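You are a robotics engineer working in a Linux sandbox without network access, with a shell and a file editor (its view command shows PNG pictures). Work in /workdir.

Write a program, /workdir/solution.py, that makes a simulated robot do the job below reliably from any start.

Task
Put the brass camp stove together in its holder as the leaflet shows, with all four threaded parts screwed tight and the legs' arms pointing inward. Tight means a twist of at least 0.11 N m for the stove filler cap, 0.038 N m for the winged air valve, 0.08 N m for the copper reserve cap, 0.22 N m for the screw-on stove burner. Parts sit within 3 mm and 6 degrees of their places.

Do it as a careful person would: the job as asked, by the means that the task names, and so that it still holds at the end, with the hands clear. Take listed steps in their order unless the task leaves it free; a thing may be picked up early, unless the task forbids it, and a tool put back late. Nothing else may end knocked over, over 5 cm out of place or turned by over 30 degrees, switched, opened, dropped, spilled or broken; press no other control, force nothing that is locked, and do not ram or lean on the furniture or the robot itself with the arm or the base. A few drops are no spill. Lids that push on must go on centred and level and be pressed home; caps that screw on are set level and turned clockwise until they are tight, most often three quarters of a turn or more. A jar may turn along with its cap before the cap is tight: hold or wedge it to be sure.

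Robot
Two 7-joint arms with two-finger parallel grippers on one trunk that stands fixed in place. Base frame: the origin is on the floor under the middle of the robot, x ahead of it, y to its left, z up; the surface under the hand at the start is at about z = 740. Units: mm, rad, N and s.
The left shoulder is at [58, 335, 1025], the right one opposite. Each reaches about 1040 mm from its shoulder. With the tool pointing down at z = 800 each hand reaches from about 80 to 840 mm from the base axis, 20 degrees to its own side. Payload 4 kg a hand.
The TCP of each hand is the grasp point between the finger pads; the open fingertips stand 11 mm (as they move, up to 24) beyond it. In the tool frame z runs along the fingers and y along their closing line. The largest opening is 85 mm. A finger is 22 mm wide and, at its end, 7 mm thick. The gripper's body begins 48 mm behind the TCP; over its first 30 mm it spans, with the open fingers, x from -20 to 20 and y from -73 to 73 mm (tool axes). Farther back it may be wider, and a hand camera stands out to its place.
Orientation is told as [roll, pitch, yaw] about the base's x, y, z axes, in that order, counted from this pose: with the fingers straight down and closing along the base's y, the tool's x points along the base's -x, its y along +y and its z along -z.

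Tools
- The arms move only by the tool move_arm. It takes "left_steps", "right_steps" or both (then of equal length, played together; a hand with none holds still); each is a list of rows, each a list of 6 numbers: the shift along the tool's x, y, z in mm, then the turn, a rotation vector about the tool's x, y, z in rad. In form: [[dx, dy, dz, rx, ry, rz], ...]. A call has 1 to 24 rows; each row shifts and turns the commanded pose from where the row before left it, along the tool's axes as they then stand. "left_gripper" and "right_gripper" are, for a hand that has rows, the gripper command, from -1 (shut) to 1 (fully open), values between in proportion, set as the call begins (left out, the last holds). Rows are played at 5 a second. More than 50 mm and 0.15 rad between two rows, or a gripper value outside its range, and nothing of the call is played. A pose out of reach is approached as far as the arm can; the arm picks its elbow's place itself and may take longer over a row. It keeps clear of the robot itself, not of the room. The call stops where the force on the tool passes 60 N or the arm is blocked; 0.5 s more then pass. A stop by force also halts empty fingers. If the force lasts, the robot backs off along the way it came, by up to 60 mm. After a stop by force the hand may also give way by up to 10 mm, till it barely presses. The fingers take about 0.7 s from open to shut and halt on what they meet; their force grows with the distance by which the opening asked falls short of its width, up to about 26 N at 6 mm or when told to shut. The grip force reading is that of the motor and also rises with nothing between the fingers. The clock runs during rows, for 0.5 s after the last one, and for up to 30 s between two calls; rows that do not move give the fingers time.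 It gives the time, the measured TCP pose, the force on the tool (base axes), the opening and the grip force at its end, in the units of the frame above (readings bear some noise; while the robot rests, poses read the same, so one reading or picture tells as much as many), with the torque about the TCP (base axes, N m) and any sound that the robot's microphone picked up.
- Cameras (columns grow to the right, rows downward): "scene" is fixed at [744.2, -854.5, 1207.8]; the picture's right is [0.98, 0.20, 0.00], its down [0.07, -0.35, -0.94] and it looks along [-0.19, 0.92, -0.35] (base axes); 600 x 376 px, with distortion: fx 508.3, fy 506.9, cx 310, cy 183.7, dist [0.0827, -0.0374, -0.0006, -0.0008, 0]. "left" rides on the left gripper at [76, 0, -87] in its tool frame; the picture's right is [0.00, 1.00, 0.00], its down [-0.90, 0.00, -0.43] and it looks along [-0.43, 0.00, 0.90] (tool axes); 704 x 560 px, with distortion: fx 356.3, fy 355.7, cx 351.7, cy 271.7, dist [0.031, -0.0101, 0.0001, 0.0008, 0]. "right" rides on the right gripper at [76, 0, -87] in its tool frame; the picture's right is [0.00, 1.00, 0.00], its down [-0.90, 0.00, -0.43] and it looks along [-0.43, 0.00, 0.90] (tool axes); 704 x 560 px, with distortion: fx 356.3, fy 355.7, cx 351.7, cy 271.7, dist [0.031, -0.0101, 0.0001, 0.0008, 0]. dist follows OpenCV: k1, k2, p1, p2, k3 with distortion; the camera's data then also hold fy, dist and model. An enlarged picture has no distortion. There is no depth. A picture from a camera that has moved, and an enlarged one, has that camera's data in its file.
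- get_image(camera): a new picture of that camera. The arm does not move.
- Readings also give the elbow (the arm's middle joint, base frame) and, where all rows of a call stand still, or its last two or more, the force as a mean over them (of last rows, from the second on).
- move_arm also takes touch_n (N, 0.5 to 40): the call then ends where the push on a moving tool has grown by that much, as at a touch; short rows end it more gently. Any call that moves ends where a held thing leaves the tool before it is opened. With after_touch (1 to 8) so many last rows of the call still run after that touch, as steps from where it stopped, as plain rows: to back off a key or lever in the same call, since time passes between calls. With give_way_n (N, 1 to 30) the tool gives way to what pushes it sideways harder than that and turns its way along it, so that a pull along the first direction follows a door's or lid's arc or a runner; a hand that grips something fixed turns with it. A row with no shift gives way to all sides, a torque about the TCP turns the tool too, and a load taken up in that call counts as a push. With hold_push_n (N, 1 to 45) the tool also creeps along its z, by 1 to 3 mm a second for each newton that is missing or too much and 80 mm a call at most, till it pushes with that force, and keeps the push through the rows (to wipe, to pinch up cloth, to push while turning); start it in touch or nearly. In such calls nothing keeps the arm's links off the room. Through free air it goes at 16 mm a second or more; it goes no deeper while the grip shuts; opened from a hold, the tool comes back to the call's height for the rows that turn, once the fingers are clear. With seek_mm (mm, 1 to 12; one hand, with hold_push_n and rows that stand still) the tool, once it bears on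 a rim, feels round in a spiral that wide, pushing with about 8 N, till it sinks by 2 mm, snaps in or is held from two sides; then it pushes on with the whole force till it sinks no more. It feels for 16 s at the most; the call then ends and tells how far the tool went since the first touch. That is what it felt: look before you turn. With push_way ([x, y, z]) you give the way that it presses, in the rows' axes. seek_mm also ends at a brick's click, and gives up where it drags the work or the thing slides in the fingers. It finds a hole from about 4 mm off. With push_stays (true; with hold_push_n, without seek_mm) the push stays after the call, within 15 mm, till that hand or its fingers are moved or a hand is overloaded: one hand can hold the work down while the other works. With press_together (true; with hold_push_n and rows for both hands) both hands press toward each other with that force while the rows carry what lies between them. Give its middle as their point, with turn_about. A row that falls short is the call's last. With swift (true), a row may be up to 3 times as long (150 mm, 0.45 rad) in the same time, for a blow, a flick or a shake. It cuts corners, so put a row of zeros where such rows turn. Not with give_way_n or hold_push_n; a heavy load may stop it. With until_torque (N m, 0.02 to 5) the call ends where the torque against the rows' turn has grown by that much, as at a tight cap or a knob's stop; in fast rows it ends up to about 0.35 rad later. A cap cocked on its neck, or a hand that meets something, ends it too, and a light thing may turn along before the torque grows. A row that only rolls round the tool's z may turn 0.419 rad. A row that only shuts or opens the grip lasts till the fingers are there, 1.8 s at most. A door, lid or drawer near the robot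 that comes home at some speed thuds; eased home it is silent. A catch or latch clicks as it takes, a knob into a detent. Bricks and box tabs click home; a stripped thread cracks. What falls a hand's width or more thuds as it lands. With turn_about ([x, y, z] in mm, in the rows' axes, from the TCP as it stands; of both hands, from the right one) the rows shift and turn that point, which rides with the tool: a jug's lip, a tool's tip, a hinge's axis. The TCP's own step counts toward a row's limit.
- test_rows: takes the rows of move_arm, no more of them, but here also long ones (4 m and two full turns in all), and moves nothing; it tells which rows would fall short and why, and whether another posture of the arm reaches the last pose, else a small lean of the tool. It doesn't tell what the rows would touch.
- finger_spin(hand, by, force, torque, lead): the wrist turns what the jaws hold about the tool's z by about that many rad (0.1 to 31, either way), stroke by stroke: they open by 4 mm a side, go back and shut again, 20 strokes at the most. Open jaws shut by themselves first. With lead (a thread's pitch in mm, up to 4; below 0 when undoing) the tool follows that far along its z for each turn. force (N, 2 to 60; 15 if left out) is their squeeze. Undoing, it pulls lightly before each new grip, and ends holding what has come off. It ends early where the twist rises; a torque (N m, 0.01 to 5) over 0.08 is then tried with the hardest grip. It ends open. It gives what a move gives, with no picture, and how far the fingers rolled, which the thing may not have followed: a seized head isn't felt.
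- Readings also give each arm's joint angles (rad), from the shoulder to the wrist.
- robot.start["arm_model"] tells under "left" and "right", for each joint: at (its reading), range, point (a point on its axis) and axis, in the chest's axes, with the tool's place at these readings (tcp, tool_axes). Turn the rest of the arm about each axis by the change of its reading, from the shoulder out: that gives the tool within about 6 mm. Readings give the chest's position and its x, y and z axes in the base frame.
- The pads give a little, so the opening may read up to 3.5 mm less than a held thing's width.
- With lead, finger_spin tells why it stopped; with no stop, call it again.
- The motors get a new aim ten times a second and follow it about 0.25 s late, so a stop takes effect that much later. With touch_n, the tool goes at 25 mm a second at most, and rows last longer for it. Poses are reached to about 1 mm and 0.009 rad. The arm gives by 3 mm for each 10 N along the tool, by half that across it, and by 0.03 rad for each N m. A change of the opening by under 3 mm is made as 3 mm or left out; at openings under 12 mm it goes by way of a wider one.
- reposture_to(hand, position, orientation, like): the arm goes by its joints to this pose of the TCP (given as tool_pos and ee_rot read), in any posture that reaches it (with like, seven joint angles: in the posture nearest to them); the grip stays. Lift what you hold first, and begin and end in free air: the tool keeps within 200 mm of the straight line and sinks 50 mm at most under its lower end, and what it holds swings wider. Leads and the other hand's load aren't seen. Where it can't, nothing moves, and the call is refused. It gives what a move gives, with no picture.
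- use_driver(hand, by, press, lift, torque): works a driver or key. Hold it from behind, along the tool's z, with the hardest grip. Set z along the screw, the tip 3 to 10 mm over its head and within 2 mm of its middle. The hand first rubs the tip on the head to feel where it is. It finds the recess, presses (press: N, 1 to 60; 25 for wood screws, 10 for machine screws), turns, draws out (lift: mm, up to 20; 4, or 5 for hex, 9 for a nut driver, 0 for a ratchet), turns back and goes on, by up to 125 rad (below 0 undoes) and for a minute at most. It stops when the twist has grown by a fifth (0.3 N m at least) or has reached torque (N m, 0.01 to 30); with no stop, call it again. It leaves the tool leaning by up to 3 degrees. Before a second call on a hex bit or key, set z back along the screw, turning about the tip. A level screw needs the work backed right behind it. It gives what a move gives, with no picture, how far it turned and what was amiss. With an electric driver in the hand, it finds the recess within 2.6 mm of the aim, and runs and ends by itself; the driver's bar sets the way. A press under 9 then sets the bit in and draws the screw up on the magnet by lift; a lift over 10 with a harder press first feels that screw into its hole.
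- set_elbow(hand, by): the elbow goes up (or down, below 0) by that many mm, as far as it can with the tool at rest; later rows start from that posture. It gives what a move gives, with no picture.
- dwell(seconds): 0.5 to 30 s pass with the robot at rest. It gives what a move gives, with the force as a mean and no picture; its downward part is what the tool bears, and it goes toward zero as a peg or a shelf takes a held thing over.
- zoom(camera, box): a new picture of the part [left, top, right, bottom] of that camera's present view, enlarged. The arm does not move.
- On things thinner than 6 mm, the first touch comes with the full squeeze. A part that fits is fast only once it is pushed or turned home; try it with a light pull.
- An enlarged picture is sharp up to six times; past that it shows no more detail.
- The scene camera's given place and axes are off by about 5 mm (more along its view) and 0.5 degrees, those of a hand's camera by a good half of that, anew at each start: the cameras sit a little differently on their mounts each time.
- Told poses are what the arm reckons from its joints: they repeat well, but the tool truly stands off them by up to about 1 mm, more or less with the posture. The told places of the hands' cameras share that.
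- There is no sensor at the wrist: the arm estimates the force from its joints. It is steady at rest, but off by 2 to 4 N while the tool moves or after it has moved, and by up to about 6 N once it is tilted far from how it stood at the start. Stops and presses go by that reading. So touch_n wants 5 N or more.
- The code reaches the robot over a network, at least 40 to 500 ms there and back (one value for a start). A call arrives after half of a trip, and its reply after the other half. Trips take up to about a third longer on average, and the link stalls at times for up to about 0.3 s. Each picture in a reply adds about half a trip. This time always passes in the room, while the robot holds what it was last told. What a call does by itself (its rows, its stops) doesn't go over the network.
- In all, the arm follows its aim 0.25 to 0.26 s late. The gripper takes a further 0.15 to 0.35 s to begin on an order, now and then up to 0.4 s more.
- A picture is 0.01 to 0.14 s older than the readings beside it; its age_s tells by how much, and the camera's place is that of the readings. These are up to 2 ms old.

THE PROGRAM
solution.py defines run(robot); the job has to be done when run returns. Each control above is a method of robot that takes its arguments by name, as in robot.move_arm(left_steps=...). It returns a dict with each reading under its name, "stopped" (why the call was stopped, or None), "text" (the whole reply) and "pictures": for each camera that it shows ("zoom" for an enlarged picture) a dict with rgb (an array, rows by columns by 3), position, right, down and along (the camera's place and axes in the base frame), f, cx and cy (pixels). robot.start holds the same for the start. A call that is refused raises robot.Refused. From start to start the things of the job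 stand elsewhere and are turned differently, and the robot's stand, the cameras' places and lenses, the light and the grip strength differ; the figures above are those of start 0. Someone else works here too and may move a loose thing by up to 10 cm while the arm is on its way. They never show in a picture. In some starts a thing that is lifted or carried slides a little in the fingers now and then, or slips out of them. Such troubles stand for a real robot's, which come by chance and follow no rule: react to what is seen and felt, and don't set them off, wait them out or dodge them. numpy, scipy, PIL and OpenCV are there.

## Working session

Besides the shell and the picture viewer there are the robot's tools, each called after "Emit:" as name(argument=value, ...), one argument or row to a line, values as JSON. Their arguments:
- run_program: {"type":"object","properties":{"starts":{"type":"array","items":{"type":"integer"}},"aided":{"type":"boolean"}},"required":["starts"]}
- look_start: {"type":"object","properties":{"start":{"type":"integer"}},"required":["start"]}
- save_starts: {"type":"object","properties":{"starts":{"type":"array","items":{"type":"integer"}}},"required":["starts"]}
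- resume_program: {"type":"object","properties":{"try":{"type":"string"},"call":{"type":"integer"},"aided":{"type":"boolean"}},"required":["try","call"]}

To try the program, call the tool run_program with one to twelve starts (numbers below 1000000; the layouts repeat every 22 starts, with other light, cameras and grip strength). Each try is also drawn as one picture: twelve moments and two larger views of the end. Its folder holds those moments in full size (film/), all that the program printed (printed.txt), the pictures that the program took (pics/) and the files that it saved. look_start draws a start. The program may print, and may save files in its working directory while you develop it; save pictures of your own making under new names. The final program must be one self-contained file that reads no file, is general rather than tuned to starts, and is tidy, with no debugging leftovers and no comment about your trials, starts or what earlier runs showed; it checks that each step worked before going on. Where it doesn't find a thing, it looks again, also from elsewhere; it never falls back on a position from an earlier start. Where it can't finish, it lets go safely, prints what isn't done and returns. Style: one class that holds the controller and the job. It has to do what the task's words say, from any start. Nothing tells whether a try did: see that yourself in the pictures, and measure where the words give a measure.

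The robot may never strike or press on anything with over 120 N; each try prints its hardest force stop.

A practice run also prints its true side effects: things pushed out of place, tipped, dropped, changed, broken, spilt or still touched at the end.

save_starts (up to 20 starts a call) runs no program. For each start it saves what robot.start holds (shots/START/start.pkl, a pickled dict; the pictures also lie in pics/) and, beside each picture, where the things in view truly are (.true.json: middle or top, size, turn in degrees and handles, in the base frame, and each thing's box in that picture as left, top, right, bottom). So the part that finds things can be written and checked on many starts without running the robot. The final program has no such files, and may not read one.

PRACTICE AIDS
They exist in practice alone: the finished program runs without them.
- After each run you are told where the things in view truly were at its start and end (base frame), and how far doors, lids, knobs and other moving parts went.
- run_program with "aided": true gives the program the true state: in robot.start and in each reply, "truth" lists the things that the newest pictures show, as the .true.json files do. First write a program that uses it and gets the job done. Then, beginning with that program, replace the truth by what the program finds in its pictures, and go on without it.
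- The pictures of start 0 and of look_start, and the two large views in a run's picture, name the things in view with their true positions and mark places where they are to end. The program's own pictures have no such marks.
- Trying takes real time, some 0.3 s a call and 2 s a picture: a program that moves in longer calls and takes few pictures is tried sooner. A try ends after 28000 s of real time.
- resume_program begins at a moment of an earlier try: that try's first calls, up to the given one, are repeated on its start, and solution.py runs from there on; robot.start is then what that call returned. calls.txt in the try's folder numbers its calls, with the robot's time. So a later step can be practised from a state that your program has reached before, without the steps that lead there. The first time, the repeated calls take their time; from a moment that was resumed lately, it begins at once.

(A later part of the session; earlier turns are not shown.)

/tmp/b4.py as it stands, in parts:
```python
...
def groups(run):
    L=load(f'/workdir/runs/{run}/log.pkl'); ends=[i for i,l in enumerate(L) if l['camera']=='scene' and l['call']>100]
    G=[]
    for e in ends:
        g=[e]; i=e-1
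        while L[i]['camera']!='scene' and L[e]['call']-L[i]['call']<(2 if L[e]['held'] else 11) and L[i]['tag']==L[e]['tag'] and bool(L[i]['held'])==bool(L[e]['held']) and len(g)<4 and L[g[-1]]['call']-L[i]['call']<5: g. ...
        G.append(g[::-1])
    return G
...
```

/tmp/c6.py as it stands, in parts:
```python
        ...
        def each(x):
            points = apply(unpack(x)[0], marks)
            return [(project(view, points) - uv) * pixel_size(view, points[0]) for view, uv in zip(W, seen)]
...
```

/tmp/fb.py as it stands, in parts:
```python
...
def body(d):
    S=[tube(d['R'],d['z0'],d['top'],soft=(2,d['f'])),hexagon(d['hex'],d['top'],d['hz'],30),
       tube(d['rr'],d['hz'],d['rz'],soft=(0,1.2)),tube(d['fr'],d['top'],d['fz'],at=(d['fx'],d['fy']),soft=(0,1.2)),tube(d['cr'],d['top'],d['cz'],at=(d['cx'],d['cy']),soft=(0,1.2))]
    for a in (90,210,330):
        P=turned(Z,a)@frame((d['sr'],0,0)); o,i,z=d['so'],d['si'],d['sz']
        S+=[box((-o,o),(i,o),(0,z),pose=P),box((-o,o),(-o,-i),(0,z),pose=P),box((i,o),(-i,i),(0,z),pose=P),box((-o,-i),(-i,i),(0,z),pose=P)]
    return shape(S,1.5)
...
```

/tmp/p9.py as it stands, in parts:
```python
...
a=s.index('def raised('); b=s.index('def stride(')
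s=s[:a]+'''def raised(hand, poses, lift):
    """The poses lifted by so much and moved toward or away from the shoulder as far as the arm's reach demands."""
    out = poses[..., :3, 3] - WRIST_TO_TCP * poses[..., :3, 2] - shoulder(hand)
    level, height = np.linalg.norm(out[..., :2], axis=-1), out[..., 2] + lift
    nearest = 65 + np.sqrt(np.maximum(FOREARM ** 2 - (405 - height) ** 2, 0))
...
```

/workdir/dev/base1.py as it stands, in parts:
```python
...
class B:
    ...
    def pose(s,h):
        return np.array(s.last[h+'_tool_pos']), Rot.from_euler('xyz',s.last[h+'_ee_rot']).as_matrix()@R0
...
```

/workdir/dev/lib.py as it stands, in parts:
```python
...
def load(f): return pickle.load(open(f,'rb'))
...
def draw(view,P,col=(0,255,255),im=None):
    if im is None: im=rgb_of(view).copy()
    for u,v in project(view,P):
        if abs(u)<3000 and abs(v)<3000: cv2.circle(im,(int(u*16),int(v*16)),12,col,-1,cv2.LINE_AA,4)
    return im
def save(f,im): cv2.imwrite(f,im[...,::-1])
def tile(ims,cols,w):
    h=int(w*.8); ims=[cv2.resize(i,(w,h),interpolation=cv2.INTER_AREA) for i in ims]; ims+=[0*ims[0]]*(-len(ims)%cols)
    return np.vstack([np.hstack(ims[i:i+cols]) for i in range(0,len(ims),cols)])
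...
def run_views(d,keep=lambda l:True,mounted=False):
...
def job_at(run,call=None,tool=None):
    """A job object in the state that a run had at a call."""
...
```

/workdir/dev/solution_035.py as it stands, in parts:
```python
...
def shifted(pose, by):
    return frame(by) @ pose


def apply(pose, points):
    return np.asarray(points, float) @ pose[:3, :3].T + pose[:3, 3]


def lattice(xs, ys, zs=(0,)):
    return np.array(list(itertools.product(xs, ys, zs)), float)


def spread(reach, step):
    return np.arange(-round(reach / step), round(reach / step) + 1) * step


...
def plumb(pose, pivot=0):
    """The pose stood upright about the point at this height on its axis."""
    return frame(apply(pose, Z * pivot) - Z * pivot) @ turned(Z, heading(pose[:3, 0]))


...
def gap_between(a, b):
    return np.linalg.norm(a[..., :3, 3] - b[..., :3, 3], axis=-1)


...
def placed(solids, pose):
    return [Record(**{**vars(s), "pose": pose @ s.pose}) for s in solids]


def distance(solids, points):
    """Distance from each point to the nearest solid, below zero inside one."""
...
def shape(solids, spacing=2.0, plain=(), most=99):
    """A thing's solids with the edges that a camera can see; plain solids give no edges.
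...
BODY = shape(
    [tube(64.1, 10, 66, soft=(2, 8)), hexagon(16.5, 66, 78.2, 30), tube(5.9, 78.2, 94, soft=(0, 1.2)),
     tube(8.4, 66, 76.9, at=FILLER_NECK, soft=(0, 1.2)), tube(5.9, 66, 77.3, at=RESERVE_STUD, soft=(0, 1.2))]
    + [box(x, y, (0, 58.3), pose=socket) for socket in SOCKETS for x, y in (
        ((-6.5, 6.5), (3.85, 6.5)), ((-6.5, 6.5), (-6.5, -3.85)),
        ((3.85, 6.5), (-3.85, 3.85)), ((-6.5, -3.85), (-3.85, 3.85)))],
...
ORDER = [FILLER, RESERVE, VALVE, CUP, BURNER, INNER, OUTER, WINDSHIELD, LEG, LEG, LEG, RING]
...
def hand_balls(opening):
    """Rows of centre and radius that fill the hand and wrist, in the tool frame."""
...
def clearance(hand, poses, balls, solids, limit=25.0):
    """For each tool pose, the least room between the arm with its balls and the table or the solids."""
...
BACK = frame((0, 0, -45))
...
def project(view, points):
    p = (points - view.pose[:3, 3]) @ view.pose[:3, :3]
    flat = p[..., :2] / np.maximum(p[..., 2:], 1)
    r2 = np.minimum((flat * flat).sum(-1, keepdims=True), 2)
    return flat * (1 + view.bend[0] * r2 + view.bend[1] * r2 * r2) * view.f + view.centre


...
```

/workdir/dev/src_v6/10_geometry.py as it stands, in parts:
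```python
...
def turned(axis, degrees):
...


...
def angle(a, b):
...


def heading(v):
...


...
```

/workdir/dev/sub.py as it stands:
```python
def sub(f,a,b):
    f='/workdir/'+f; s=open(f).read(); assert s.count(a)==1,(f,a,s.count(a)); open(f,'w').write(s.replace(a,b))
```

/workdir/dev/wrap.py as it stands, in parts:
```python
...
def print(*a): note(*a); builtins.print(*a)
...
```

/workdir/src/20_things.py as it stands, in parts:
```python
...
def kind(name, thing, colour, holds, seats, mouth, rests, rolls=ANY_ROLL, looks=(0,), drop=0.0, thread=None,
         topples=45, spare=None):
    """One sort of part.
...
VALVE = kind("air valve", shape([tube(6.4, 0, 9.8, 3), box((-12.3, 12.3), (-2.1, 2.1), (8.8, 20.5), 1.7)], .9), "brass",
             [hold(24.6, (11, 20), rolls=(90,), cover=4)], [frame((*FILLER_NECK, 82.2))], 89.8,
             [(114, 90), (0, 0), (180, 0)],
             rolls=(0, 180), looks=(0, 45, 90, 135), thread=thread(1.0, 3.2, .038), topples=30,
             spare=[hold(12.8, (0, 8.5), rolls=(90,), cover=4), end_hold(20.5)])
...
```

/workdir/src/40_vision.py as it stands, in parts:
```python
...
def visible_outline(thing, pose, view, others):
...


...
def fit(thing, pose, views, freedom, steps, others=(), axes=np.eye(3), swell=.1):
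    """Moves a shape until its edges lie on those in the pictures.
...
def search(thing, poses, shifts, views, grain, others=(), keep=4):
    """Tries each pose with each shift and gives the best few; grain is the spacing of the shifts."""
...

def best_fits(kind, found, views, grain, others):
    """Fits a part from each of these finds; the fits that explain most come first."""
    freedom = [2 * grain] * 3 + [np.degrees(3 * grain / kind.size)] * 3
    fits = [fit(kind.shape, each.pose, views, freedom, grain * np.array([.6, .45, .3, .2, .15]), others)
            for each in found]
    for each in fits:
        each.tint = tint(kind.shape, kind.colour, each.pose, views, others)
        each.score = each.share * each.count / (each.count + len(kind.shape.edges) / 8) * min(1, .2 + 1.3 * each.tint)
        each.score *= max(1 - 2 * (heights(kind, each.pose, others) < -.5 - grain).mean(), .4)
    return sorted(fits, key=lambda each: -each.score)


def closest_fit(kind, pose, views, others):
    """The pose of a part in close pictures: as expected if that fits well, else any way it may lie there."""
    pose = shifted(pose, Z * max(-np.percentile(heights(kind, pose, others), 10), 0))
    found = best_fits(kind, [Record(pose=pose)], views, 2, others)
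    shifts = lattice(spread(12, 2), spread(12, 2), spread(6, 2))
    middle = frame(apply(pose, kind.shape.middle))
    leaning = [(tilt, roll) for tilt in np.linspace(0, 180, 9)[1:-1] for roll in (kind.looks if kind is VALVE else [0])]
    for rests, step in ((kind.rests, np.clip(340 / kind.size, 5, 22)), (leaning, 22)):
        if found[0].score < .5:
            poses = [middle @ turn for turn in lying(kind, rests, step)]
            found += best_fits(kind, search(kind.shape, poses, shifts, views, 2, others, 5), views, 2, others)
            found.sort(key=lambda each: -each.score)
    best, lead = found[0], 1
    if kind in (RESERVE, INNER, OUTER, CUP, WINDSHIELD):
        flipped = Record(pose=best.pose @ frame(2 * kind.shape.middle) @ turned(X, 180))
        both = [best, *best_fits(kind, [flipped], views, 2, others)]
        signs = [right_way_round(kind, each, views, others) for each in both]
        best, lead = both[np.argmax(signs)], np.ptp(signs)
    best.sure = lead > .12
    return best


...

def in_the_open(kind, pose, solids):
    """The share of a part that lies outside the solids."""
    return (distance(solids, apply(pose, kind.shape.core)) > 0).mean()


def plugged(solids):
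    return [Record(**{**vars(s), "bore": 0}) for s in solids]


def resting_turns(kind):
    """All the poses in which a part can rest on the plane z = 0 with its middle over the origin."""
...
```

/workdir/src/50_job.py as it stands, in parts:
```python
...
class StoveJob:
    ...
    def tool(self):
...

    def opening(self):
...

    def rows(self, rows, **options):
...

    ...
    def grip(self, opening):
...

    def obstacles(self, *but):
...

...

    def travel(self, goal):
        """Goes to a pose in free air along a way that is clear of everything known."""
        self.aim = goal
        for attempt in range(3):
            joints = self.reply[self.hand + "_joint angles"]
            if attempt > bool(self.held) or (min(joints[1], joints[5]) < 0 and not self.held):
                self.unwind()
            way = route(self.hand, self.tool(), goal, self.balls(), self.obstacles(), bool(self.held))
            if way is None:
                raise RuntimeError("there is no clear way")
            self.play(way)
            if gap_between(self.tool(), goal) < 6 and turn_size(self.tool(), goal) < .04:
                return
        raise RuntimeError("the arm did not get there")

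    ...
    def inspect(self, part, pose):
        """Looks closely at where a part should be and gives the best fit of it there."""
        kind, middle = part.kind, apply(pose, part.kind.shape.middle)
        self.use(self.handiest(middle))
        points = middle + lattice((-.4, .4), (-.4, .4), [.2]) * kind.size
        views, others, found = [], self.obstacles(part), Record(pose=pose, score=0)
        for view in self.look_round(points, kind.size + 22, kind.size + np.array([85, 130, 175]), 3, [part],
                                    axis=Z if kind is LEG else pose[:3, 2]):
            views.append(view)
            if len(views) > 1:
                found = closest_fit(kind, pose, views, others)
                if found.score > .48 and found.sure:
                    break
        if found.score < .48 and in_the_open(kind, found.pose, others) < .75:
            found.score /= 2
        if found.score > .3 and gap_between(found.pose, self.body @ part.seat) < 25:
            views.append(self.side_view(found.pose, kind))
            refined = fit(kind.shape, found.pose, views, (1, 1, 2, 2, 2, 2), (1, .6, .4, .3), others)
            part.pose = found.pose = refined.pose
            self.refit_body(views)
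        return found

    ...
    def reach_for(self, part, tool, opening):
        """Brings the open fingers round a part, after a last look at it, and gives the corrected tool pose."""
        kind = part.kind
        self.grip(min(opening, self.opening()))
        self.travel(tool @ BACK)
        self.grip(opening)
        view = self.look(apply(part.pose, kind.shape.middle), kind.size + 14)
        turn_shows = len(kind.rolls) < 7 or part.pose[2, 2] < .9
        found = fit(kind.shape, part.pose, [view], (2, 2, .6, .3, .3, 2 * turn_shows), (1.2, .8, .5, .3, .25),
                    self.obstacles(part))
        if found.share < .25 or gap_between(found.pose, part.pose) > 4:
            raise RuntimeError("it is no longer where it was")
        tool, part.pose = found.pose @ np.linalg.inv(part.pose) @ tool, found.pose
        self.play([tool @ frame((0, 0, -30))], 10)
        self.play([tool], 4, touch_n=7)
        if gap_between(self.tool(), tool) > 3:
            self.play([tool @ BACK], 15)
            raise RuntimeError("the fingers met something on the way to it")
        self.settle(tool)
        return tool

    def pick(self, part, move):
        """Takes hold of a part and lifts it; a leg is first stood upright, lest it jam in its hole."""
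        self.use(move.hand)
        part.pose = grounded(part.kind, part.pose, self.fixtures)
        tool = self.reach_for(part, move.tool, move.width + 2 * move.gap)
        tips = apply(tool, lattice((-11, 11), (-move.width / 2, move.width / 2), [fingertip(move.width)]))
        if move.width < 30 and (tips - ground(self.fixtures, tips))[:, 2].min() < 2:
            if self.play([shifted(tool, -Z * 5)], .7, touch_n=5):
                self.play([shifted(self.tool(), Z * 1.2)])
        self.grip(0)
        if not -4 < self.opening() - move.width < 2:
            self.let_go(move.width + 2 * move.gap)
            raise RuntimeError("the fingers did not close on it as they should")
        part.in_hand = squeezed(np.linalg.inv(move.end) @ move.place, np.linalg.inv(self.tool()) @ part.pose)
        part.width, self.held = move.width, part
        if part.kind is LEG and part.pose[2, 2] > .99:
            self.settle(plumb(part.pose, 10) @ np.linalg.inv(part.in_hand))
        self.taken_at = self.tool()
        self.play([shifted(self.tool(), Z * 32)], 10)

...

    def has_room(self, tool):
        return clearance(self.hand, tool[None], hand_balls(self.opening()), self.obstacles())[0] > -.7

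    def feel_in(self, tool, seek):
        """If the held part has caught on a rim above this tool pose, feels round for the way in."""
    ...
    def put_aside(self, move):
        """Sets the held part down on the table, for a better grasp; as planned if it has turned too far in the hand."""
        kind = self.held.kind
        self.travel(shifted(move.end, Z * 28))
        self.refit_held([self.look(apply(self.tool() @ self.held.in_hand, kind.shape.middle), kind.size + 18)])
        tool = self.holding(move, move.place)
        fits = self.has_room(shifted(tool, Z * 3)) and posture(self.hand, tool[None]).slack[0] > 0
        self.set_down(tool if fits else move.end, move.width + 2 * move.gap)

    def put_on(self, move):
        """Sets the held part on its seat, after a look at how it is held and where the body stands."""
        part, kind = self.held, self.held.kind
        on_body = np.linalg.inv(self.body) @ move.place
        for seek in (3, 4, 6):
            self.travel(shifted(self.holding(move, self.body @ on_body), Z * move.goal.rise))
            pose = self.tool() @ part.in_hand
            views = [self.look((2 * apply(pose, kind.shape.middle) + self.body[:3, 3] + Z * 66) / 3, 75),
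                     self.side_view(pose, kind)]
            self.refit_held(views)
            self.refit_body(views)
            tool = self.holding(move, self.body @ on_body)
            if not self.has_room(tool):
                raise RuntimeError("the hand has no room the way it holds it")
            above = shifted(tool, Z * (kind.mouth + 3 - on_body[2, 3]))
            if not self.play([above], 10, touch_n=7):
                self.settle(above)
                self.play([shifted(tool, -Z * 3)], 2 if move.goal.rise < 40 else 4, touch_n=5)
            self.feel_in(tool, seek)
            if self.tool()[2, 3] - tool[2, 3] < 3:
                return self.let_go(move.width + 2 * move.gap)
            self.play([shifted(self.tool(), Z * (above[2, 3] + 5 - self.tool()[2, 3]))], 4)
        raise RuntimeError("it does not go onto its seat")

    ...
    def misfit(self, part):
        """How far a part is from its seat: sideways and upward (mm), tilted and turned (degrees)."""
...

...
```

```bash
cd /workdir; export OMP_NUM_THREADS=1 OPENBLAS_NUM_THREADS=1; cat > /tmp/t4.py <<'E'
exec(open('/workdir/dev/lib.py').read())
run,call='037_start7',567
job=job_at(run,call); part=job.parts[2]; kind=VALVE; others=job.obstacles(part)
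V=run_views('/workdir/runs/'+run,lambda l:567<l['call']<=592,True)
close=V[:3]; print('expected',np.array(job.misfit(part)),heading(part.pose[:3,0]))
seat=job.body@part.seat
for n in (2,3):
    f=best_fits(kind,[Record(pose=part.pose)],close[:n],2,others)[0]; print(n,'as expected',f.pose[:3,3]-seat[:3,3],angle(f.pose[:3,2],Z),heading(f.pose[:3,0]),f.score,f.share,f.count)
    for yaw in range(0,180,15):
        p=seat@turned(Z,yaw)
        f=fit(kind.shape,p,close[:n],(.7,.7,2,1,1,10),(1.2,.9,.6,.4,.3),others)
        print('  ',yaw,f.pose[:3,3]-seat[:3,3],round(heading(f.pose[:3,0])),round(f.share,2),f.count)
ims=[]
f=closest_fit(kind,part.pose,close,others)
for v in close:
    ims.append(draw(v,visible_outline(kind.shape,part.pose,v,others)[0]))
for v in close:
    ims.append(draw(v,visible_outline(kind.shape,f.pose,v,others)[0],(255,0,0)))
save('/tmp/a.png',tile(ims,3,520))
E
python /tmp/t4.py
```

```text
expected [0.43 0.2  0.   0.  ] 129.52241824897447
2 as expected [ 0.29 -0.81  0.74] 7.153270161099799 132.4763051357172 0.47883945630655395 0.5308872232963968 299
   0 [-0.82 -0.05  0.19] -50 0.48 300
   15 [-0.32 -0.7   1.01] -47 0.6 298
   30 [-0.34 -0.71  1.  ] -47 0.59 296
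   45 [-0.93  0.57  1.7 ] -21 0.36 265
   60 [-1.13  0.62 -0.91] -12 0.37 268
   75 [-0.27 -0.79  1.34] 33 0.27 292
   90 [-0.35 -0.61  1.91] 36 0.27 292
   105 [-0.51 -0.95  4.36] 74 0.28 268
   120 [-0.8  -0.73  5.68] 77 0.28 268
   135 [-0.68 -0.17  2.98] 103 0.33 289
   150 [-0.43 -0.53  0.57] 129 0.49 300
   165 [-0.55 -0.41  0.45] 129 0.5 299
3 as expected [ 0.4  -0.54  0.15] 7.570627003954886 132.15177918084103 0.44585134925479447 0.4791620822450952 435
   0 [-0.62 -0.35  0.46] -46 0.62 445
   15 [-0.4  -0.54  0.58] -46 0.63 447
   30 [-0.71 -0.16  0.11] -33 0.42 419
   45 [-0.39 -0.55  0.97] -9 0.39 419
   60 [ 0.36 -0.4  -2.21] 16 0.26 421
   75 [-0.35 -0.68  0.8 ] 35 0.3 427
   90 [-0.09 -0.78  0.52] 48 0.29 421
   105 [-0.05 -1.26  1.92] 63 0.28 409
   120 [-0.46 -0.7   3.93] 76 0.3 402
   135 [ 0.26 -1.51  1.97] 104 0.37 424
   150 [-0.73 -0.22  0.35] 134 0.61 444
   165 [-0.69 -0.24  0.35] 134 0.62 443
```

View /tmp/a.png

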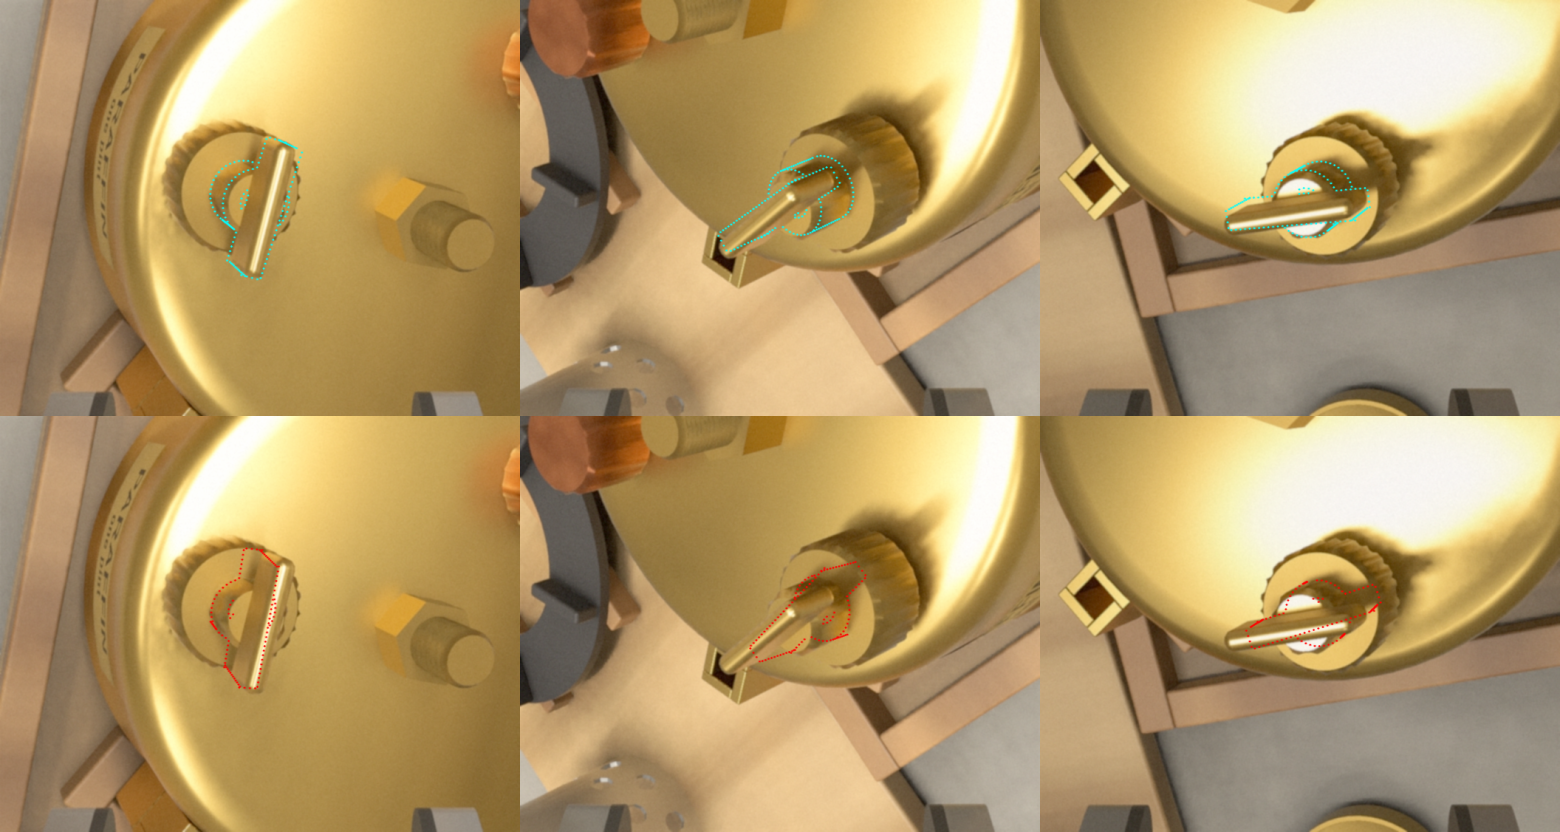

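```bash
cd /workdir; export OMP_NUM_THREADS=1 OPENBLAS_NUM_THREADS=1; cat > /tmp/e3.py <<'E'
exec(open('/workdir/dev/sub.py').read())
sub('src/50_job.py','''        if found.score < .48 and in_the_open(kind, found.pose, others) < .75:
            found.score /= 2
''','')
sub('src/40_vision.py','''def in_the_open(kind, pose, solids):
    """The share of a part that lies outside the solids."""
    return (distance(solids, apply(pose, kind.shape.core)) > 0).mean()


''','')
sub('src/40_vision.py','''def best_fits(kind, found, views, grain, others):
    """Fits a part from each of these finds; the fits that explain most come first."""
    freedom = [2 * grain] * 3 + [np.degrees(3 * grain / kind.size)] * 3
''','''def in_the_open(kind, pose, solids):
    """The share of a part that lies outside the solids."""
    return (distance(solids, apply(pose, kind.shape.core)) > 0).mean()


def best_fits(kind, found, views, grain, others, tilting=True):
    """Fits a part from each of these finds; the fits that explain most come first."""
    turn = np.degrees(3 * grain / kind.size)
    freedom = [2 * grain] * 3 + [turn if tilting else 1] * 2 + [turn]
''')
sub('src/40_vision.py','''< -.5 - grain).mean(), .4)
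''','''< -.5 - grain).mean(), .4)
        each.score *= np.interp(in_the_open(kind, each.pose, others), (.6, .78), (.5, 1))
''')
sub('src/40_vision.py','''    found = best_fits(kind, [Record(pose=pose)], views, 2, others)
    shifts''','''    found = best_fits(kind, [Record(pose=pose)], views, 2, others)
    if found[0].score < .6 and pose[2, 2] > .99:
        upright = [Record(pose=plumb(pose) @ turned(Z, roll)) for roll in (-10, 0, 10)]
        found += best_fits(kind, upright, views, 2, others, tilting=False)
        found.sort(key=lambda each: -each.score)
    shifts''')
sub('src/50_job.py','''        self.grip(min(opening, self.opening()))
        self.travel(tool @ BACK)
''','''        self.grip(min(opening, self.opening()) if self.room(tool @ BACK) > 4 else opening)
        self.travel(tool @ BACK)
''')
sub('src/50_job.py','''    def has_room(self, tool):
        return clearance(self.hand, tool[None], hand_balls(self.opening()), self.obstacles())[0] > -.7

''','')
sub('src/50_job.py','''    def travel(self, goal):''','''    def room(self, tool):
        """How far the hand, as open as it is, would be from everything known at this pose."""
        return clearance(self.hand, tool[None], hand_balls(self.opening()), self.obstacles())[0]

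    def travel(self, goal):''')
sub('src/50_job.py','self.has_room(shifted(tool, Z * 3)) and','self.room(shifted(tool, Z * 3)) > -.7 and')
sub('src/50_job.py','if not self.has_room(tool):','if self.room(tool) < -.7:')
sub('src/50_job.py','''        self.grip(0)
        self.rows([(0, 0, 1, 0, 0, 0)])
''','''        self.grip(0)
        if self.opening() < 2:
            raise RuntimeError("the fingers closed on nothing")
        self.rows([(0, 0, 1, 0, 0, 0)])
''')
E
python /tmp/e3.py; grep -n has_room src/*.py dev/*.py | grep -v solution_ | head; cat > dev/reg_fit.py <<'E'
"""reg_fit.py K N RUNGLOB...: replays the first look of every locate with the present and the validated closest_fit"""
exec(open('/workdir/dev/lib.py').read())
import re
OLD={}; exec(open('/workdir/dev/solution_035.py').read(),OLD)
OLDK={k.name:k for k in OLD['ORDER']}
runs=sorted(d for g in sys.argv[3:] for d in glob.glob('/workdir/runs/'+g))[int(sys.argv[1])::int(sys.argv[2])]
for d in runs:
    L=open(d+'/log.txt').read().split('\n'); SS=load(d+'/states.pkl'); n=0
    for i,l in enumerate(L):
        g=re.match(r'\s*(\d+)\s+\d+ == (.*) real',l)
        if not g or int(g[1]) not in SS: continue
        c0,name=int(g[1]),g[2]
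        r=next((m for m in L[i+1:i+8] if re.search(' found | WEAK ',m)),None)
        if not r: continue
        c1=int(r.split()[0]); k,score=re.search(r'\[(\d), ([\d.]+),',r).groups(); k=int(k)
        if float(score)>.66: continue
        S=SS[c0]; idx=[j for j,(q,p) in enumerate(zip(ORDER,S['parts'])) if q.name==name and not p['done']]
        if not idx: continue
        j=idx[0]; P=S['parts'][j]; kind=ORDER[j]
        pose=P['pose'] if P['pose'] is not None else P['leads'][0] if P['leads'] else None
        if pose is None: continue
        others=[Record(**s) for s in S['fixtures']]+placed(BODY.solids,S['body'])+[s for m,(q,p) in enumerate(zip(ORDER,S['parts'])) if m!=j and p['pose'] is not None for s in placed(q.shape.solids,p['pose'])]
        V=run_views(d,lambda l:c0<l['call']<=c1 and l['camera']!='scene',True)[:k]
        if len(V)<2: continue
        a=OLD['closest_fit'](OLDK[name],pose,V,others); b=closest_fit(kind,pose,V,others); n+=1
        dm=apply(b.pose,kind.shape.middle)-apply(a.pose,kind.shape.middle); dt=angle(a.pose[:3,2],b.pose[:3,2])
        if np.linalg.norm(dm)>.6 or dt>2 or abs(a.score-b.score)>.04:
            print(d.split('/')[-1],c0,name,k,f'score {a.score:.2f}->{b.score:.2f} tilt {angle(a.pose[:3,2],Z):.1f}->{angle(b.pose[:3,2],Z):.1f}',dm.round(1),'seat' if gap_between(pose,S['body']@P['seat'])<10 else '',flush=True)
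    print('#',d.split('/')[-1],n,flush=True)
E
nohup python dev/reg_fit.py 0 2 '037_*' '031_*' '036_*' > /tmp/r0 2>&1 &
nohup python dev/reg_fit.py 1 2 '037_*' '031_*' '036_*' > /tmp/r1 2>&1 &
sleep 540; cat /tmp/r0 /tmp/r1
```

```text
031_start44 404 air valve 2 score 0.54->0.65 tilt 2.8->0.9 [0.  0.2 0.5] seat
# 031_start44 15
# 031_start46 14
# 031_start48 5
# 031_start50 15
031_start53 373 air valve 2 score 0.54->0.50 tilt 2.6->2.3 [-0.6 -2.4  2.6] seat
031_start53 485 air valve 2 score 0.52->0.64 tilt 2.9->0.6 [0.  0.  0.8] seat
# 031_start53 14
# 031_start56 23
# 036_start0 5
036_start12 58 pot ring 2 score 0.09->0.09 tilt 2.8->0.1 [10.1 -0.6 -2.7] 
# 036_start12 20
# 036_start2 3
# 036_start5 12
# 036_start8 3
# 037_start0 11
037_start10 377 air valve 2 score 0.52->0.64 tilt 3.1->0.8 [0.1 0.1 0.8] seat
037_start10 449 air valve 2 score 0.50->0.54 tilt 9.5->1.0 [-1.4  0.6  1.4] seat
# 037_start10 14
037_start13 462 air valve 2 score 0.52->0.56 tilt 6.9->0.5 [-0.4  0.1 -1.2] seat
# 037_start13 10
# 037_start15 12
# 037_start4 14
037_start7 490 air valve 2 score 0.53->0.53 tilt 10.4->0.5 [-0.3  0.3  0.7] seat
037_start7 567 air valve 3 score 0.45->0.57 tilt 8.8->0.9 [-0.4  0.2  8.1] seat
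037_start7 1034 air valve 3 score 0.42->0.44 tilt 7.0->0.7 [ 0.1 -0.  -0.1] seat
# 037_start7 20
# 031_start45 18
031_start47 787 outer flame cap 2 score 0.55->0.59 tilt 4.0->1.6 [ 0.4 -0.5  0.8] seat
# 031_start47 13
# 031_start49 12
# 031_start52 16
# 031_start54 12
# 031_start57 18
# 036_start10 5
036_start14 353 filler cap 3 score 0.34->0.29 tilt 69.2->69.2 [0. 0. 0.] 
036_start14 468 filler cap 3 score 0.32->0.25 tilt 62.4->76.7 [  4.1  -0.5 -11.6] 
036_start14 573 filler cap 3 score 0.24->0.17 tilt 76.2->76.2 [0. 0. 0.] 
# 036_start14 6
036_start3 524 air valve 2 score 0.49->0.58 tilt 1.7->0.9 [-0.4 -0.1  0.5] seat
# 036_start3 6
# 036_start6 3
036_start9 551 air valve 2 score 0.56->0.57 tilt 2.5->0.3 [ 0.  0. -0.] seat
# 036_start9 16
037_start1 584 air valve 2 score 0.58->0.66 tilt 3.0->0.4 [ 0.  -0.   0.5] seat
# 037_start1 14
037_start11 426 air valve 2 score 0.50->0.50 tilt 18.2->1.6 [ 2.  -2.   2.6] seat
037_start11 454 air valve 3 score 0.50->0.53 tilt 5.1->0.7 [-0.2  0.3  1.8] seat
# 037_start11 15
037_start14 58 pot ring 2 score 0.05->0.05 tilt 135.0->3.7 [-17.5  -2.4  -0.2] 
037_start14 526 air valve 2 score 0.48->0.53 tilt 6.4->1.6 [ 0.1 -0.2  2.2] seat
# 037_start14 12
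# 037_start17 7
# 037_start6 11
037_start8 509 air valve 3 score 0.47->0.61 tilt 7.5->0.9 [-0.1  0.4  1.5] seat
# 037_start8 8
```

```bash
cd /workdir; export OMP_NUM_THREADS=1 OPENBLAS_NUM_THREADS=1; pgrep -f reg_fit; tail -n 3 /tmp/r0 /tmp/r1; grep -B4 -A8 "^ 373 .*== air valve" runs/031_start53/log.txt | cut -c1-150; grep -B4 -A12 "^ 426 .*== air valve" runs/037_start11/log.txt | cut -c1-150; cat > /tmp/t5.py <<'E'
exec(open('/workdir/dev/lib.py').read())
OLD={}; exec(open('/workdir/dev/solution_035.py').read(),OLD)
ims=[]
for run,call in (('031_start53',373),('037_start11',426)):
    job=job_at(run,call); part=job.parts[2]; others=job.obstacles(part); e=part.pose
    V=run_views('/workdir/runs/'+run,lambda l:call<l['call']<=call+14 and l['camera']!='scene',True)[:2]
    print(run,'expected',np.array(job.misfit(part)))
    a=OLD['closest_fit'](OLD['VALVE'],e,V,others); b=closest_fit(VALVE,e,V,others)
    for f,col in ((a,(255,0,0)),(b,(0,255,255))):
        part.pose=f.pose; print('  ',np.array(job.misfit(part)),f.score,f.share,in_the_open(VALVE,f.pose,others))
        for v in V:
            im=draw(v,visible_outline(VALVE.shape,f.pose,v,others)[0],col); u,w=project(v,apply(f.pose,VALVE.shape.middle)).astype(int)
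            ims.append(cv2.getRectSubPix(im,(325,260),(float(u),float(w))))
save('/tmp/a.png',tile(ims,4,400))
E
python /tmp/t5.py
```

```text
==> /tmp/r0 <==
037_start7 567 air valve 3 score 0.45->0.57 tilt 8.8->0.9 [-0.4  0.2  8.1] seat
037_start7 1034 air valve 3 score 0.42->0.44 tilt 7.0->0.7 [ 0.1 -0.  -0.1] seat
# 037_start7 20

==> /tmp/r1 <==
# 037_start6 11
037_start8 509 air valve 3 score 0.47->0.61 tilt 7.5->0.9 [-0.1  0.4  1.5] seat
# 037_start8 8
 368   736    touch=5 [640.   61.4 870. ] F [-0.6  0.1  1.2] Mz 0.03 gap 24.7 r6 the force on the tool ch
 369   745    hold_=8 seek_=3 [638.7  61.4 864.6] F [ 1.5 -0.1 -0.9] Mz 0.15 gap 24.7 r3 it sank and bears again, since the first touch: [-1.2, 0.0, -
 371   747    touch=5 [639.2  61.1 864.4] F [ 3.5 -0.1 -1.1] Mz 0.12 gap 24.7 
 371   747  let go at [ -0.1 -45.2  83. ]
 373   750 == air valve real 1338
 381   762  body [-0.3  0.2 -0. ] 0.1 0.71 830
 381   762  found l [639.2  61.6 833.3] tilt 2.0 misfit [0.5 2.1 2.  0. ] [2, 0.54, 0.61, 0.96]
 389   778  reach: part moved [-0.2 -1.6  0.3] err [ 0.5 -0.1  0.4]
 407   808    until=0.24 [639.6  61.  866.9] F [ 2.3 -1.   0. ] Mz -0.01 gap 24.7 
 408   810    until=0.24 [639.4  60.7 866.8] F [1.2 1.6 2. ] Mz 0.05 gap 24.7 r4 the torque grew by the a
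 433   838  borne 0.01 idle 0.0 open 0.19 [0.15, 0.02, 0.08, 0.21, 0.18, 0.2] 20
 438   846    until=0.24 [639.2  60.5 866.7] F [ 1.2 -0.3  1.2] Mz 0.32 gap 25.2 
 439   848    until=0.24 [639.7  60.3 866.5] F [-0.6 -0.8  0.6] Mz 0.09 gap 25.2 
 419   811  held [ 0.6 -0.1  2.4] [-0.1  1.7 -0.3] 0.56 229
 419   811  body [ 0.1 -0.2 -0. ] -0.2 0.58 837
 424   817    touch=5 [637.7 -79.4 869.1] F [-0.9 -1.3  3.4] Mz 0.3 gap 24.8 r5 the force on the tool ch
 424   817  let go at [ -0.1 -44.3  85.2]
 426   820 == air valve real 1227
 433   827  body [-0.1  0.1 -0. ] 0.1 0.58 757
 433   827  found r [634.8 -76.3 833.9] tilt 18.9 misfit [ 2.2  2.7 18.9  0. ] [2, 0.5, 0.56, 0.96]
   truth {'name': 'winged air valve', 'centre': [639.0, -81.0, 845.0], 'size': [25.0, 13.0, 21.0], 'yaw': 44.0, 'tilt': 0, 'foot_top_z': [834.0, 855.0
 433   827  plan r seat 0 cost 20 w 25 gap 6 lean 19/0 tip [-0.  -0.   8.5] 0s
 441   846  reach: part moved [-1.  -0.6  0.1] err [ 0.4  1.1 -0.3]
 443   849  picked 25.2
 447   854  held [-7.  -0.1 -1.4] [  0.1 -20.4  -0.6] 0.64 246
 447   854  body [ 0.2  0.3 -0. ] -0.1 0.53 716
 452   861    touch=5 [635.6 -83.  864.6] F [ 0.8 -1.1  3.2] Mz 0.41 gap 24.8 r6 the force on the tool ch
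 452   861  let go at [  0.  -44.6  84. ]
 454   864 == air valve real 1275
 464   881  body [-0.2  0.3 -0. ] 0.2 0.49 792
031_start53 expected [0.27 0.81 0.29 0.  ]
   [1.18 1.83 2.61 0.  ] 0.5417740634478049 0.6058019073098182 0.975
   [1.57 4.43 2.32 0.  ] 0.500877722240995 0.5605060225077801 1.0
037_start11 expected [0.74 2.97 0.12 0.  ]
   [ 3.33  0.57 18.16  0.  ] 0.5033679036543801 0.5637349031701269 0.925
   [0.77 2.68 1.62 0.  ] 0.5038020306009217 0.5644448676176993 1.0
```

View /tmp/a.png

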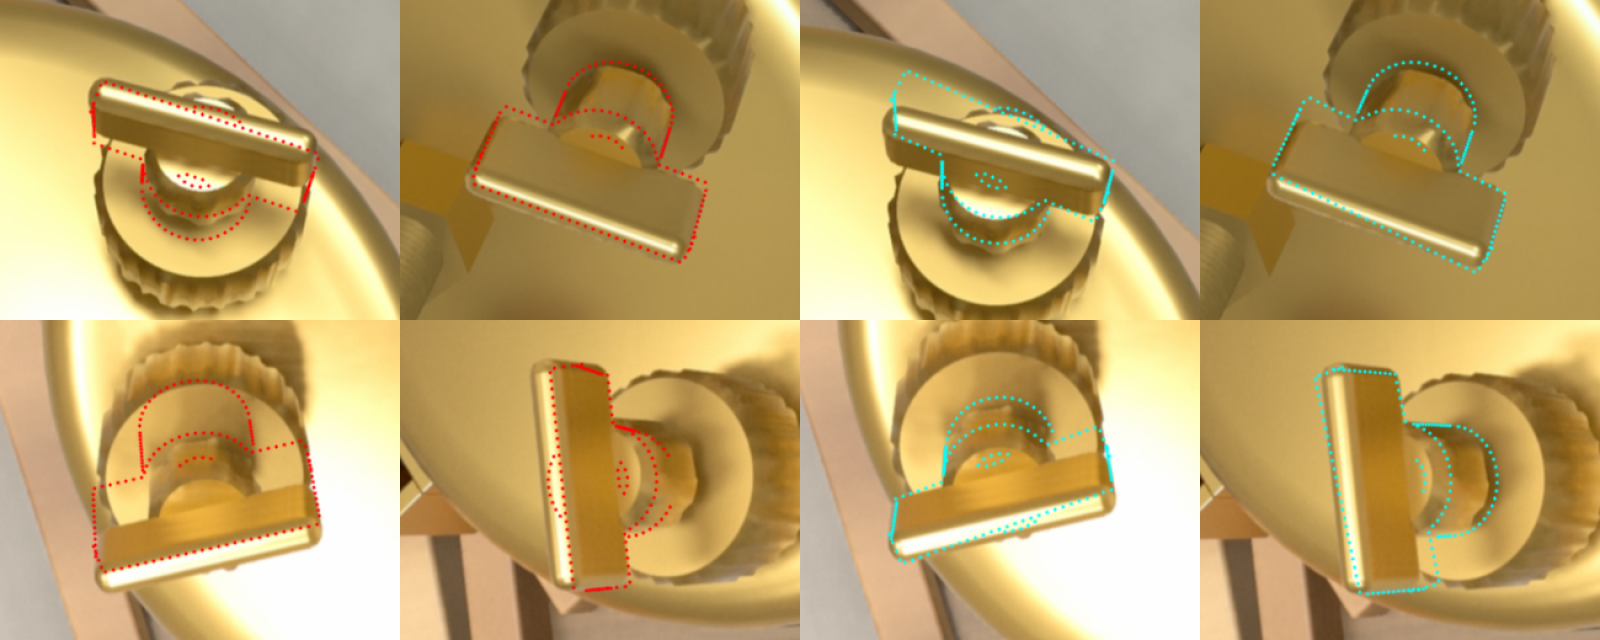

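```bash
cd /workdir; export OMP_NUM_THREADS=1 OPENBLAS_NUM_THREADS=1; cat > /tmp/e4.py <<'E'
exec(open('/workdir/dev/sub.py').read())
sub('src/40_vision.py','''def best_fits(kind, found, views, grain, others, tilting=True):
    """Fits a part from each of these finds; the fits that explain most come first."""
    turn = np.degrees(3 * grain / kind.size)
    freedom = [2 * grain] * 3 + [turn if tilting else 1] * 2 + [turn]
    fits = [fit(kind.shape, each.pose, views, freedom, grain * np.array([.6, .45, .3, .2, .15]), others)
            for each in found]
''','''def best_fits(kind, found, views, grain, others, rough=True):
    """Fits a part from each of these finds, rough or nearly exact; the fits that explain most come first."""
    freedom = np.repeat([2 * grain, np.degrees(3 * grain / kind.size)], 3) if rough else (1, 1, 1, 1, 1, 4)
    steps = grain * np.array([.6, .45, .3, .2, .15] if rough else [.25, .2, .15, .15])
    fits = [fit(kind.shape, each.pose, views, freedom, steps, others) for each in found]
''')
sub('src/40_vision.py','''        upright = [Record(pose=plumb(pose) @ turned(Z, roll)) for roll in (-10, 0, 10)]
        found += best_fits(kind, upright, views, 2, others, tilting=False)
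''','''        poses = [plumb(pose) @ turned(Z, roll) for roll in spread(12, 3)]
        upright = search(kind.shape, poses, lattice(*[spread(3.6, .6)] * 3), views, .7, others)
        found += best_fits(kind, upright, views, 2, others, rough=False)
''')
E
python /tmp/e4.py; cat > dev/reg_seat.py <<'E'
"""reg_seat.py K N NAME RUNGLOB...: replays looks at parts on their seats; prints misfits of the validated and the present fit"""
exec(open('/workdir/dev/lib.py').read())
import re
OLD={}; exec(open('/workdir/dev/solution_035.py').read(),OLD)
OLDK={k.name:k for k in OLD['ORDER']}
runs=sorted(d for g in sys.argv[4:] for d in glob.glob('/workdir/runs/'+g))[int(sys.argv[1])::int(sys.argv[2])]
for d in runs:
    try: L=open(d+'/log.txt').read().split('\n'); SS=load(d+'/states.pkl')
    except Exception: continue
    for i,l in enumerate(L):
        g=re.match(r'\s*(\d+)\s+\d+ == (.*) real',l)
        if not g or int(g[1]) not in SS or not re.search(sys.argv[3],g[2]): continue
        c0,name=int(g[1]),g[2]
        if '037_start7' in d and c0>600: continue
        r=next((m for m in L[i+1:i+8] if re.search(' found | WEAK ',m)),None)
        if not r: continue
        c1=int(r.split()[0]); k,score=re.search(r'\[(\d), ([\d.]+),',r).groups(); k=int(k)
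        S=SS[c0]; idx=[j for j,(q,p) in enumerate(zip(ORDER,S['parts'])) if q.name==name and not p['done']]
        if not idx: continue
        j=idx[0]; P=S['parts'][j]; kind=ORDER[j]; pose=P['pose']; seat=S['body']@P['seat']
        if pose is None or gap_between(pose,seat)>10: continue
        others=[Record(**s) for s in S['fixtures']]+placed(BODY.solids,S['body'])+[s for m,(q,p) in enumerate(zip(ORDER,S['parts'])) if m!=j and p['pose'] is not None for s in placed(q.shape.solids,p['pose'])]
        V=run_views(d,lambda l:c0<l['call']<=c1 and l['camera']!='scene',True)[:k]
        if len(V)<2: continue
        out=[]
        for fn,kk in ((OLD['closest_fit'],OLDK[name]),(closest_fit,kind)):
            t=time.time(); f=fn(kk,pose,V,others); off=np.linalg.inv(seat)@f.pose
            out+=[round(float(x),2) for x in (f.score,np.linalg.norm(apply(off,kind.shape.middle)[:2]),off[2,3],angle(off[:3,2],Z),time.time()-t)]
        print(json.dumps([d.split('/')[-1],c0,name,bool(P.get('tight')),out]),flush=True)
E
cat > dev/reg_sum.py <<'E'
import json,sys,numpy as np
R=[json.loads(l) for f in sys.argv[1:] for l in open(f) if l[0]=='[']
np.set_printoptions(precision=2,suppress=True,linewidth=170)
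for name in sorted({r[2] for r in R}):
  for tight in (False,True):
    Q=[r for r in R if r[2]==name and r[3]==tight]
    if not Q: continue
    A=np.array([r[4] for r in Q]).reshape(-1,2,5); print(name,'tight' if tight else 'set on',len(Q))
    for i,n in enumerate(('old','new')): print('  ',n,'min',A[:,i].min(0),'median',np.median(A[:,i],0),'max',A[:,i].max(0))
    for r,a in zip(Q,A):
        if a[1,1]>1.5 or a[1,3]>4 or a[1,0]<.5 or abs(a[1,2]-np.median(A[:,1,2]))>1.4: print('     ',r[0],r[1],a[0,:4],a[1,:4])
E
(timeout 560 python dev/reg_seat.py 0 2 valve '02[5-9]_*' '03*' > /tmp/r0 2>&1 &); timeout 560 python dev/reg_seat.py 1 2 valve '02[5-9]_*' '03*' > /tmp/r1 2>&1; sleep 15; grep -hv '^\[' /tmp/r0 /tmp/r1 | head; python dev/reg_sum.py /tmp/r0 /tmp/r1
```

```text
air valve set on 54
   old min [ 0.47  0.06 -0.76  0.28  0.03] median [0.57 0.55 2.94 1.69 0.04] max [ 0.65  3.33  4.16 18.16 11.  ]
   new min [ 0.5   0.09 -0.76  0.09  0.03] median [0.6  0.55 3.19 0.64 0.59] max [ 0.65  1.55  5.37 10.37  0.92]
      025_start11 450 [0.59 0.66 4.16 3.09] [0.59 0.66 4.68 0.44]
      025_start11 574 [0.59 0.93 0.22 4.15] [0.62 1.15 0.12 0.75]
      025_start16 465 [0.55 1.06 0.78 2.18] [0.55 1.41 1.72 0.49]
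      025_start18 521 [ 0.55  0.47 -0.26  3.88] [ 0.55  0.44 -0.76  1.16]
      025_start25 569 [0.64 0.23 0.46 3.16] [0.64 0.23 0.46 3.16]
      025_start28 502 [ 0.51  0.58 -0.76 10.59] [ 0.62  0.18 -0.61  0.35]
      025_start36 566 [0.57 0.26 0.06 5.56] [0.6  0.13 0.23 0.1 ]
      026_start35 506 [0.51 1.02 0.57 6.18] [0.6  0.82 0.11 0.35]
      031_start52 384 [0.57 0.94 1.86 5.12] [0.57 0.94 1.86 5.12]
      037_start7 490 [ 0.53  0.78  2.08 10.37] [ 0.53  0.78  2.08 10.37]
      025_start15 438 [0.59 0.22 0.12 2.72] [ 0.61  0.15 -0.    0.4 ]
      025_start17 458 [0.61 1.07 1.12 0.57] [0.61 1.07 1.12 0.57]
      025_start19 519 [0.61 0.39 0.27 0.29] [0.61 0.39 0.27 0.29]
      025_start26 575 [0.57 1.21 0.23 0.59] [0.57 1.19 0.18 0.26]
      025_start35 618 [0.61 0.66 0.19 0.72] [0.61 0.66 0.19 0.72]
      025_start7 529 [ 0.48  0.38 -0.42  2.85] [0.6  0.66 0.58 0.09]
      037_start11 454 [0.5  1.46 3.42 5.11] [0.57 1.55 5.37 0.47]
air valve tight 27
   old min [ 0.45  0.23 -7.66  0.18  0.03] median [ 0.6   0.46 -0.1   1.69  0.04] max [ 0.7   1.7   1.61  9.45 10.75]
   new min [ 0.53  0.23 -1.98  0.14  0.03] median [0.61 0.45 0.02 0.63 0.07] max [0.7  0.91 1.43 3.33 0.78]
      037_start10 449 [ 0.5   1.7  -0.11  9.45] [0.57 0.25 1.43 0.79]
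      036_start9 551 [ 0.56  0.56 -1.84  2.46] [ 0.58  0.51 -1.98  0.39]
```

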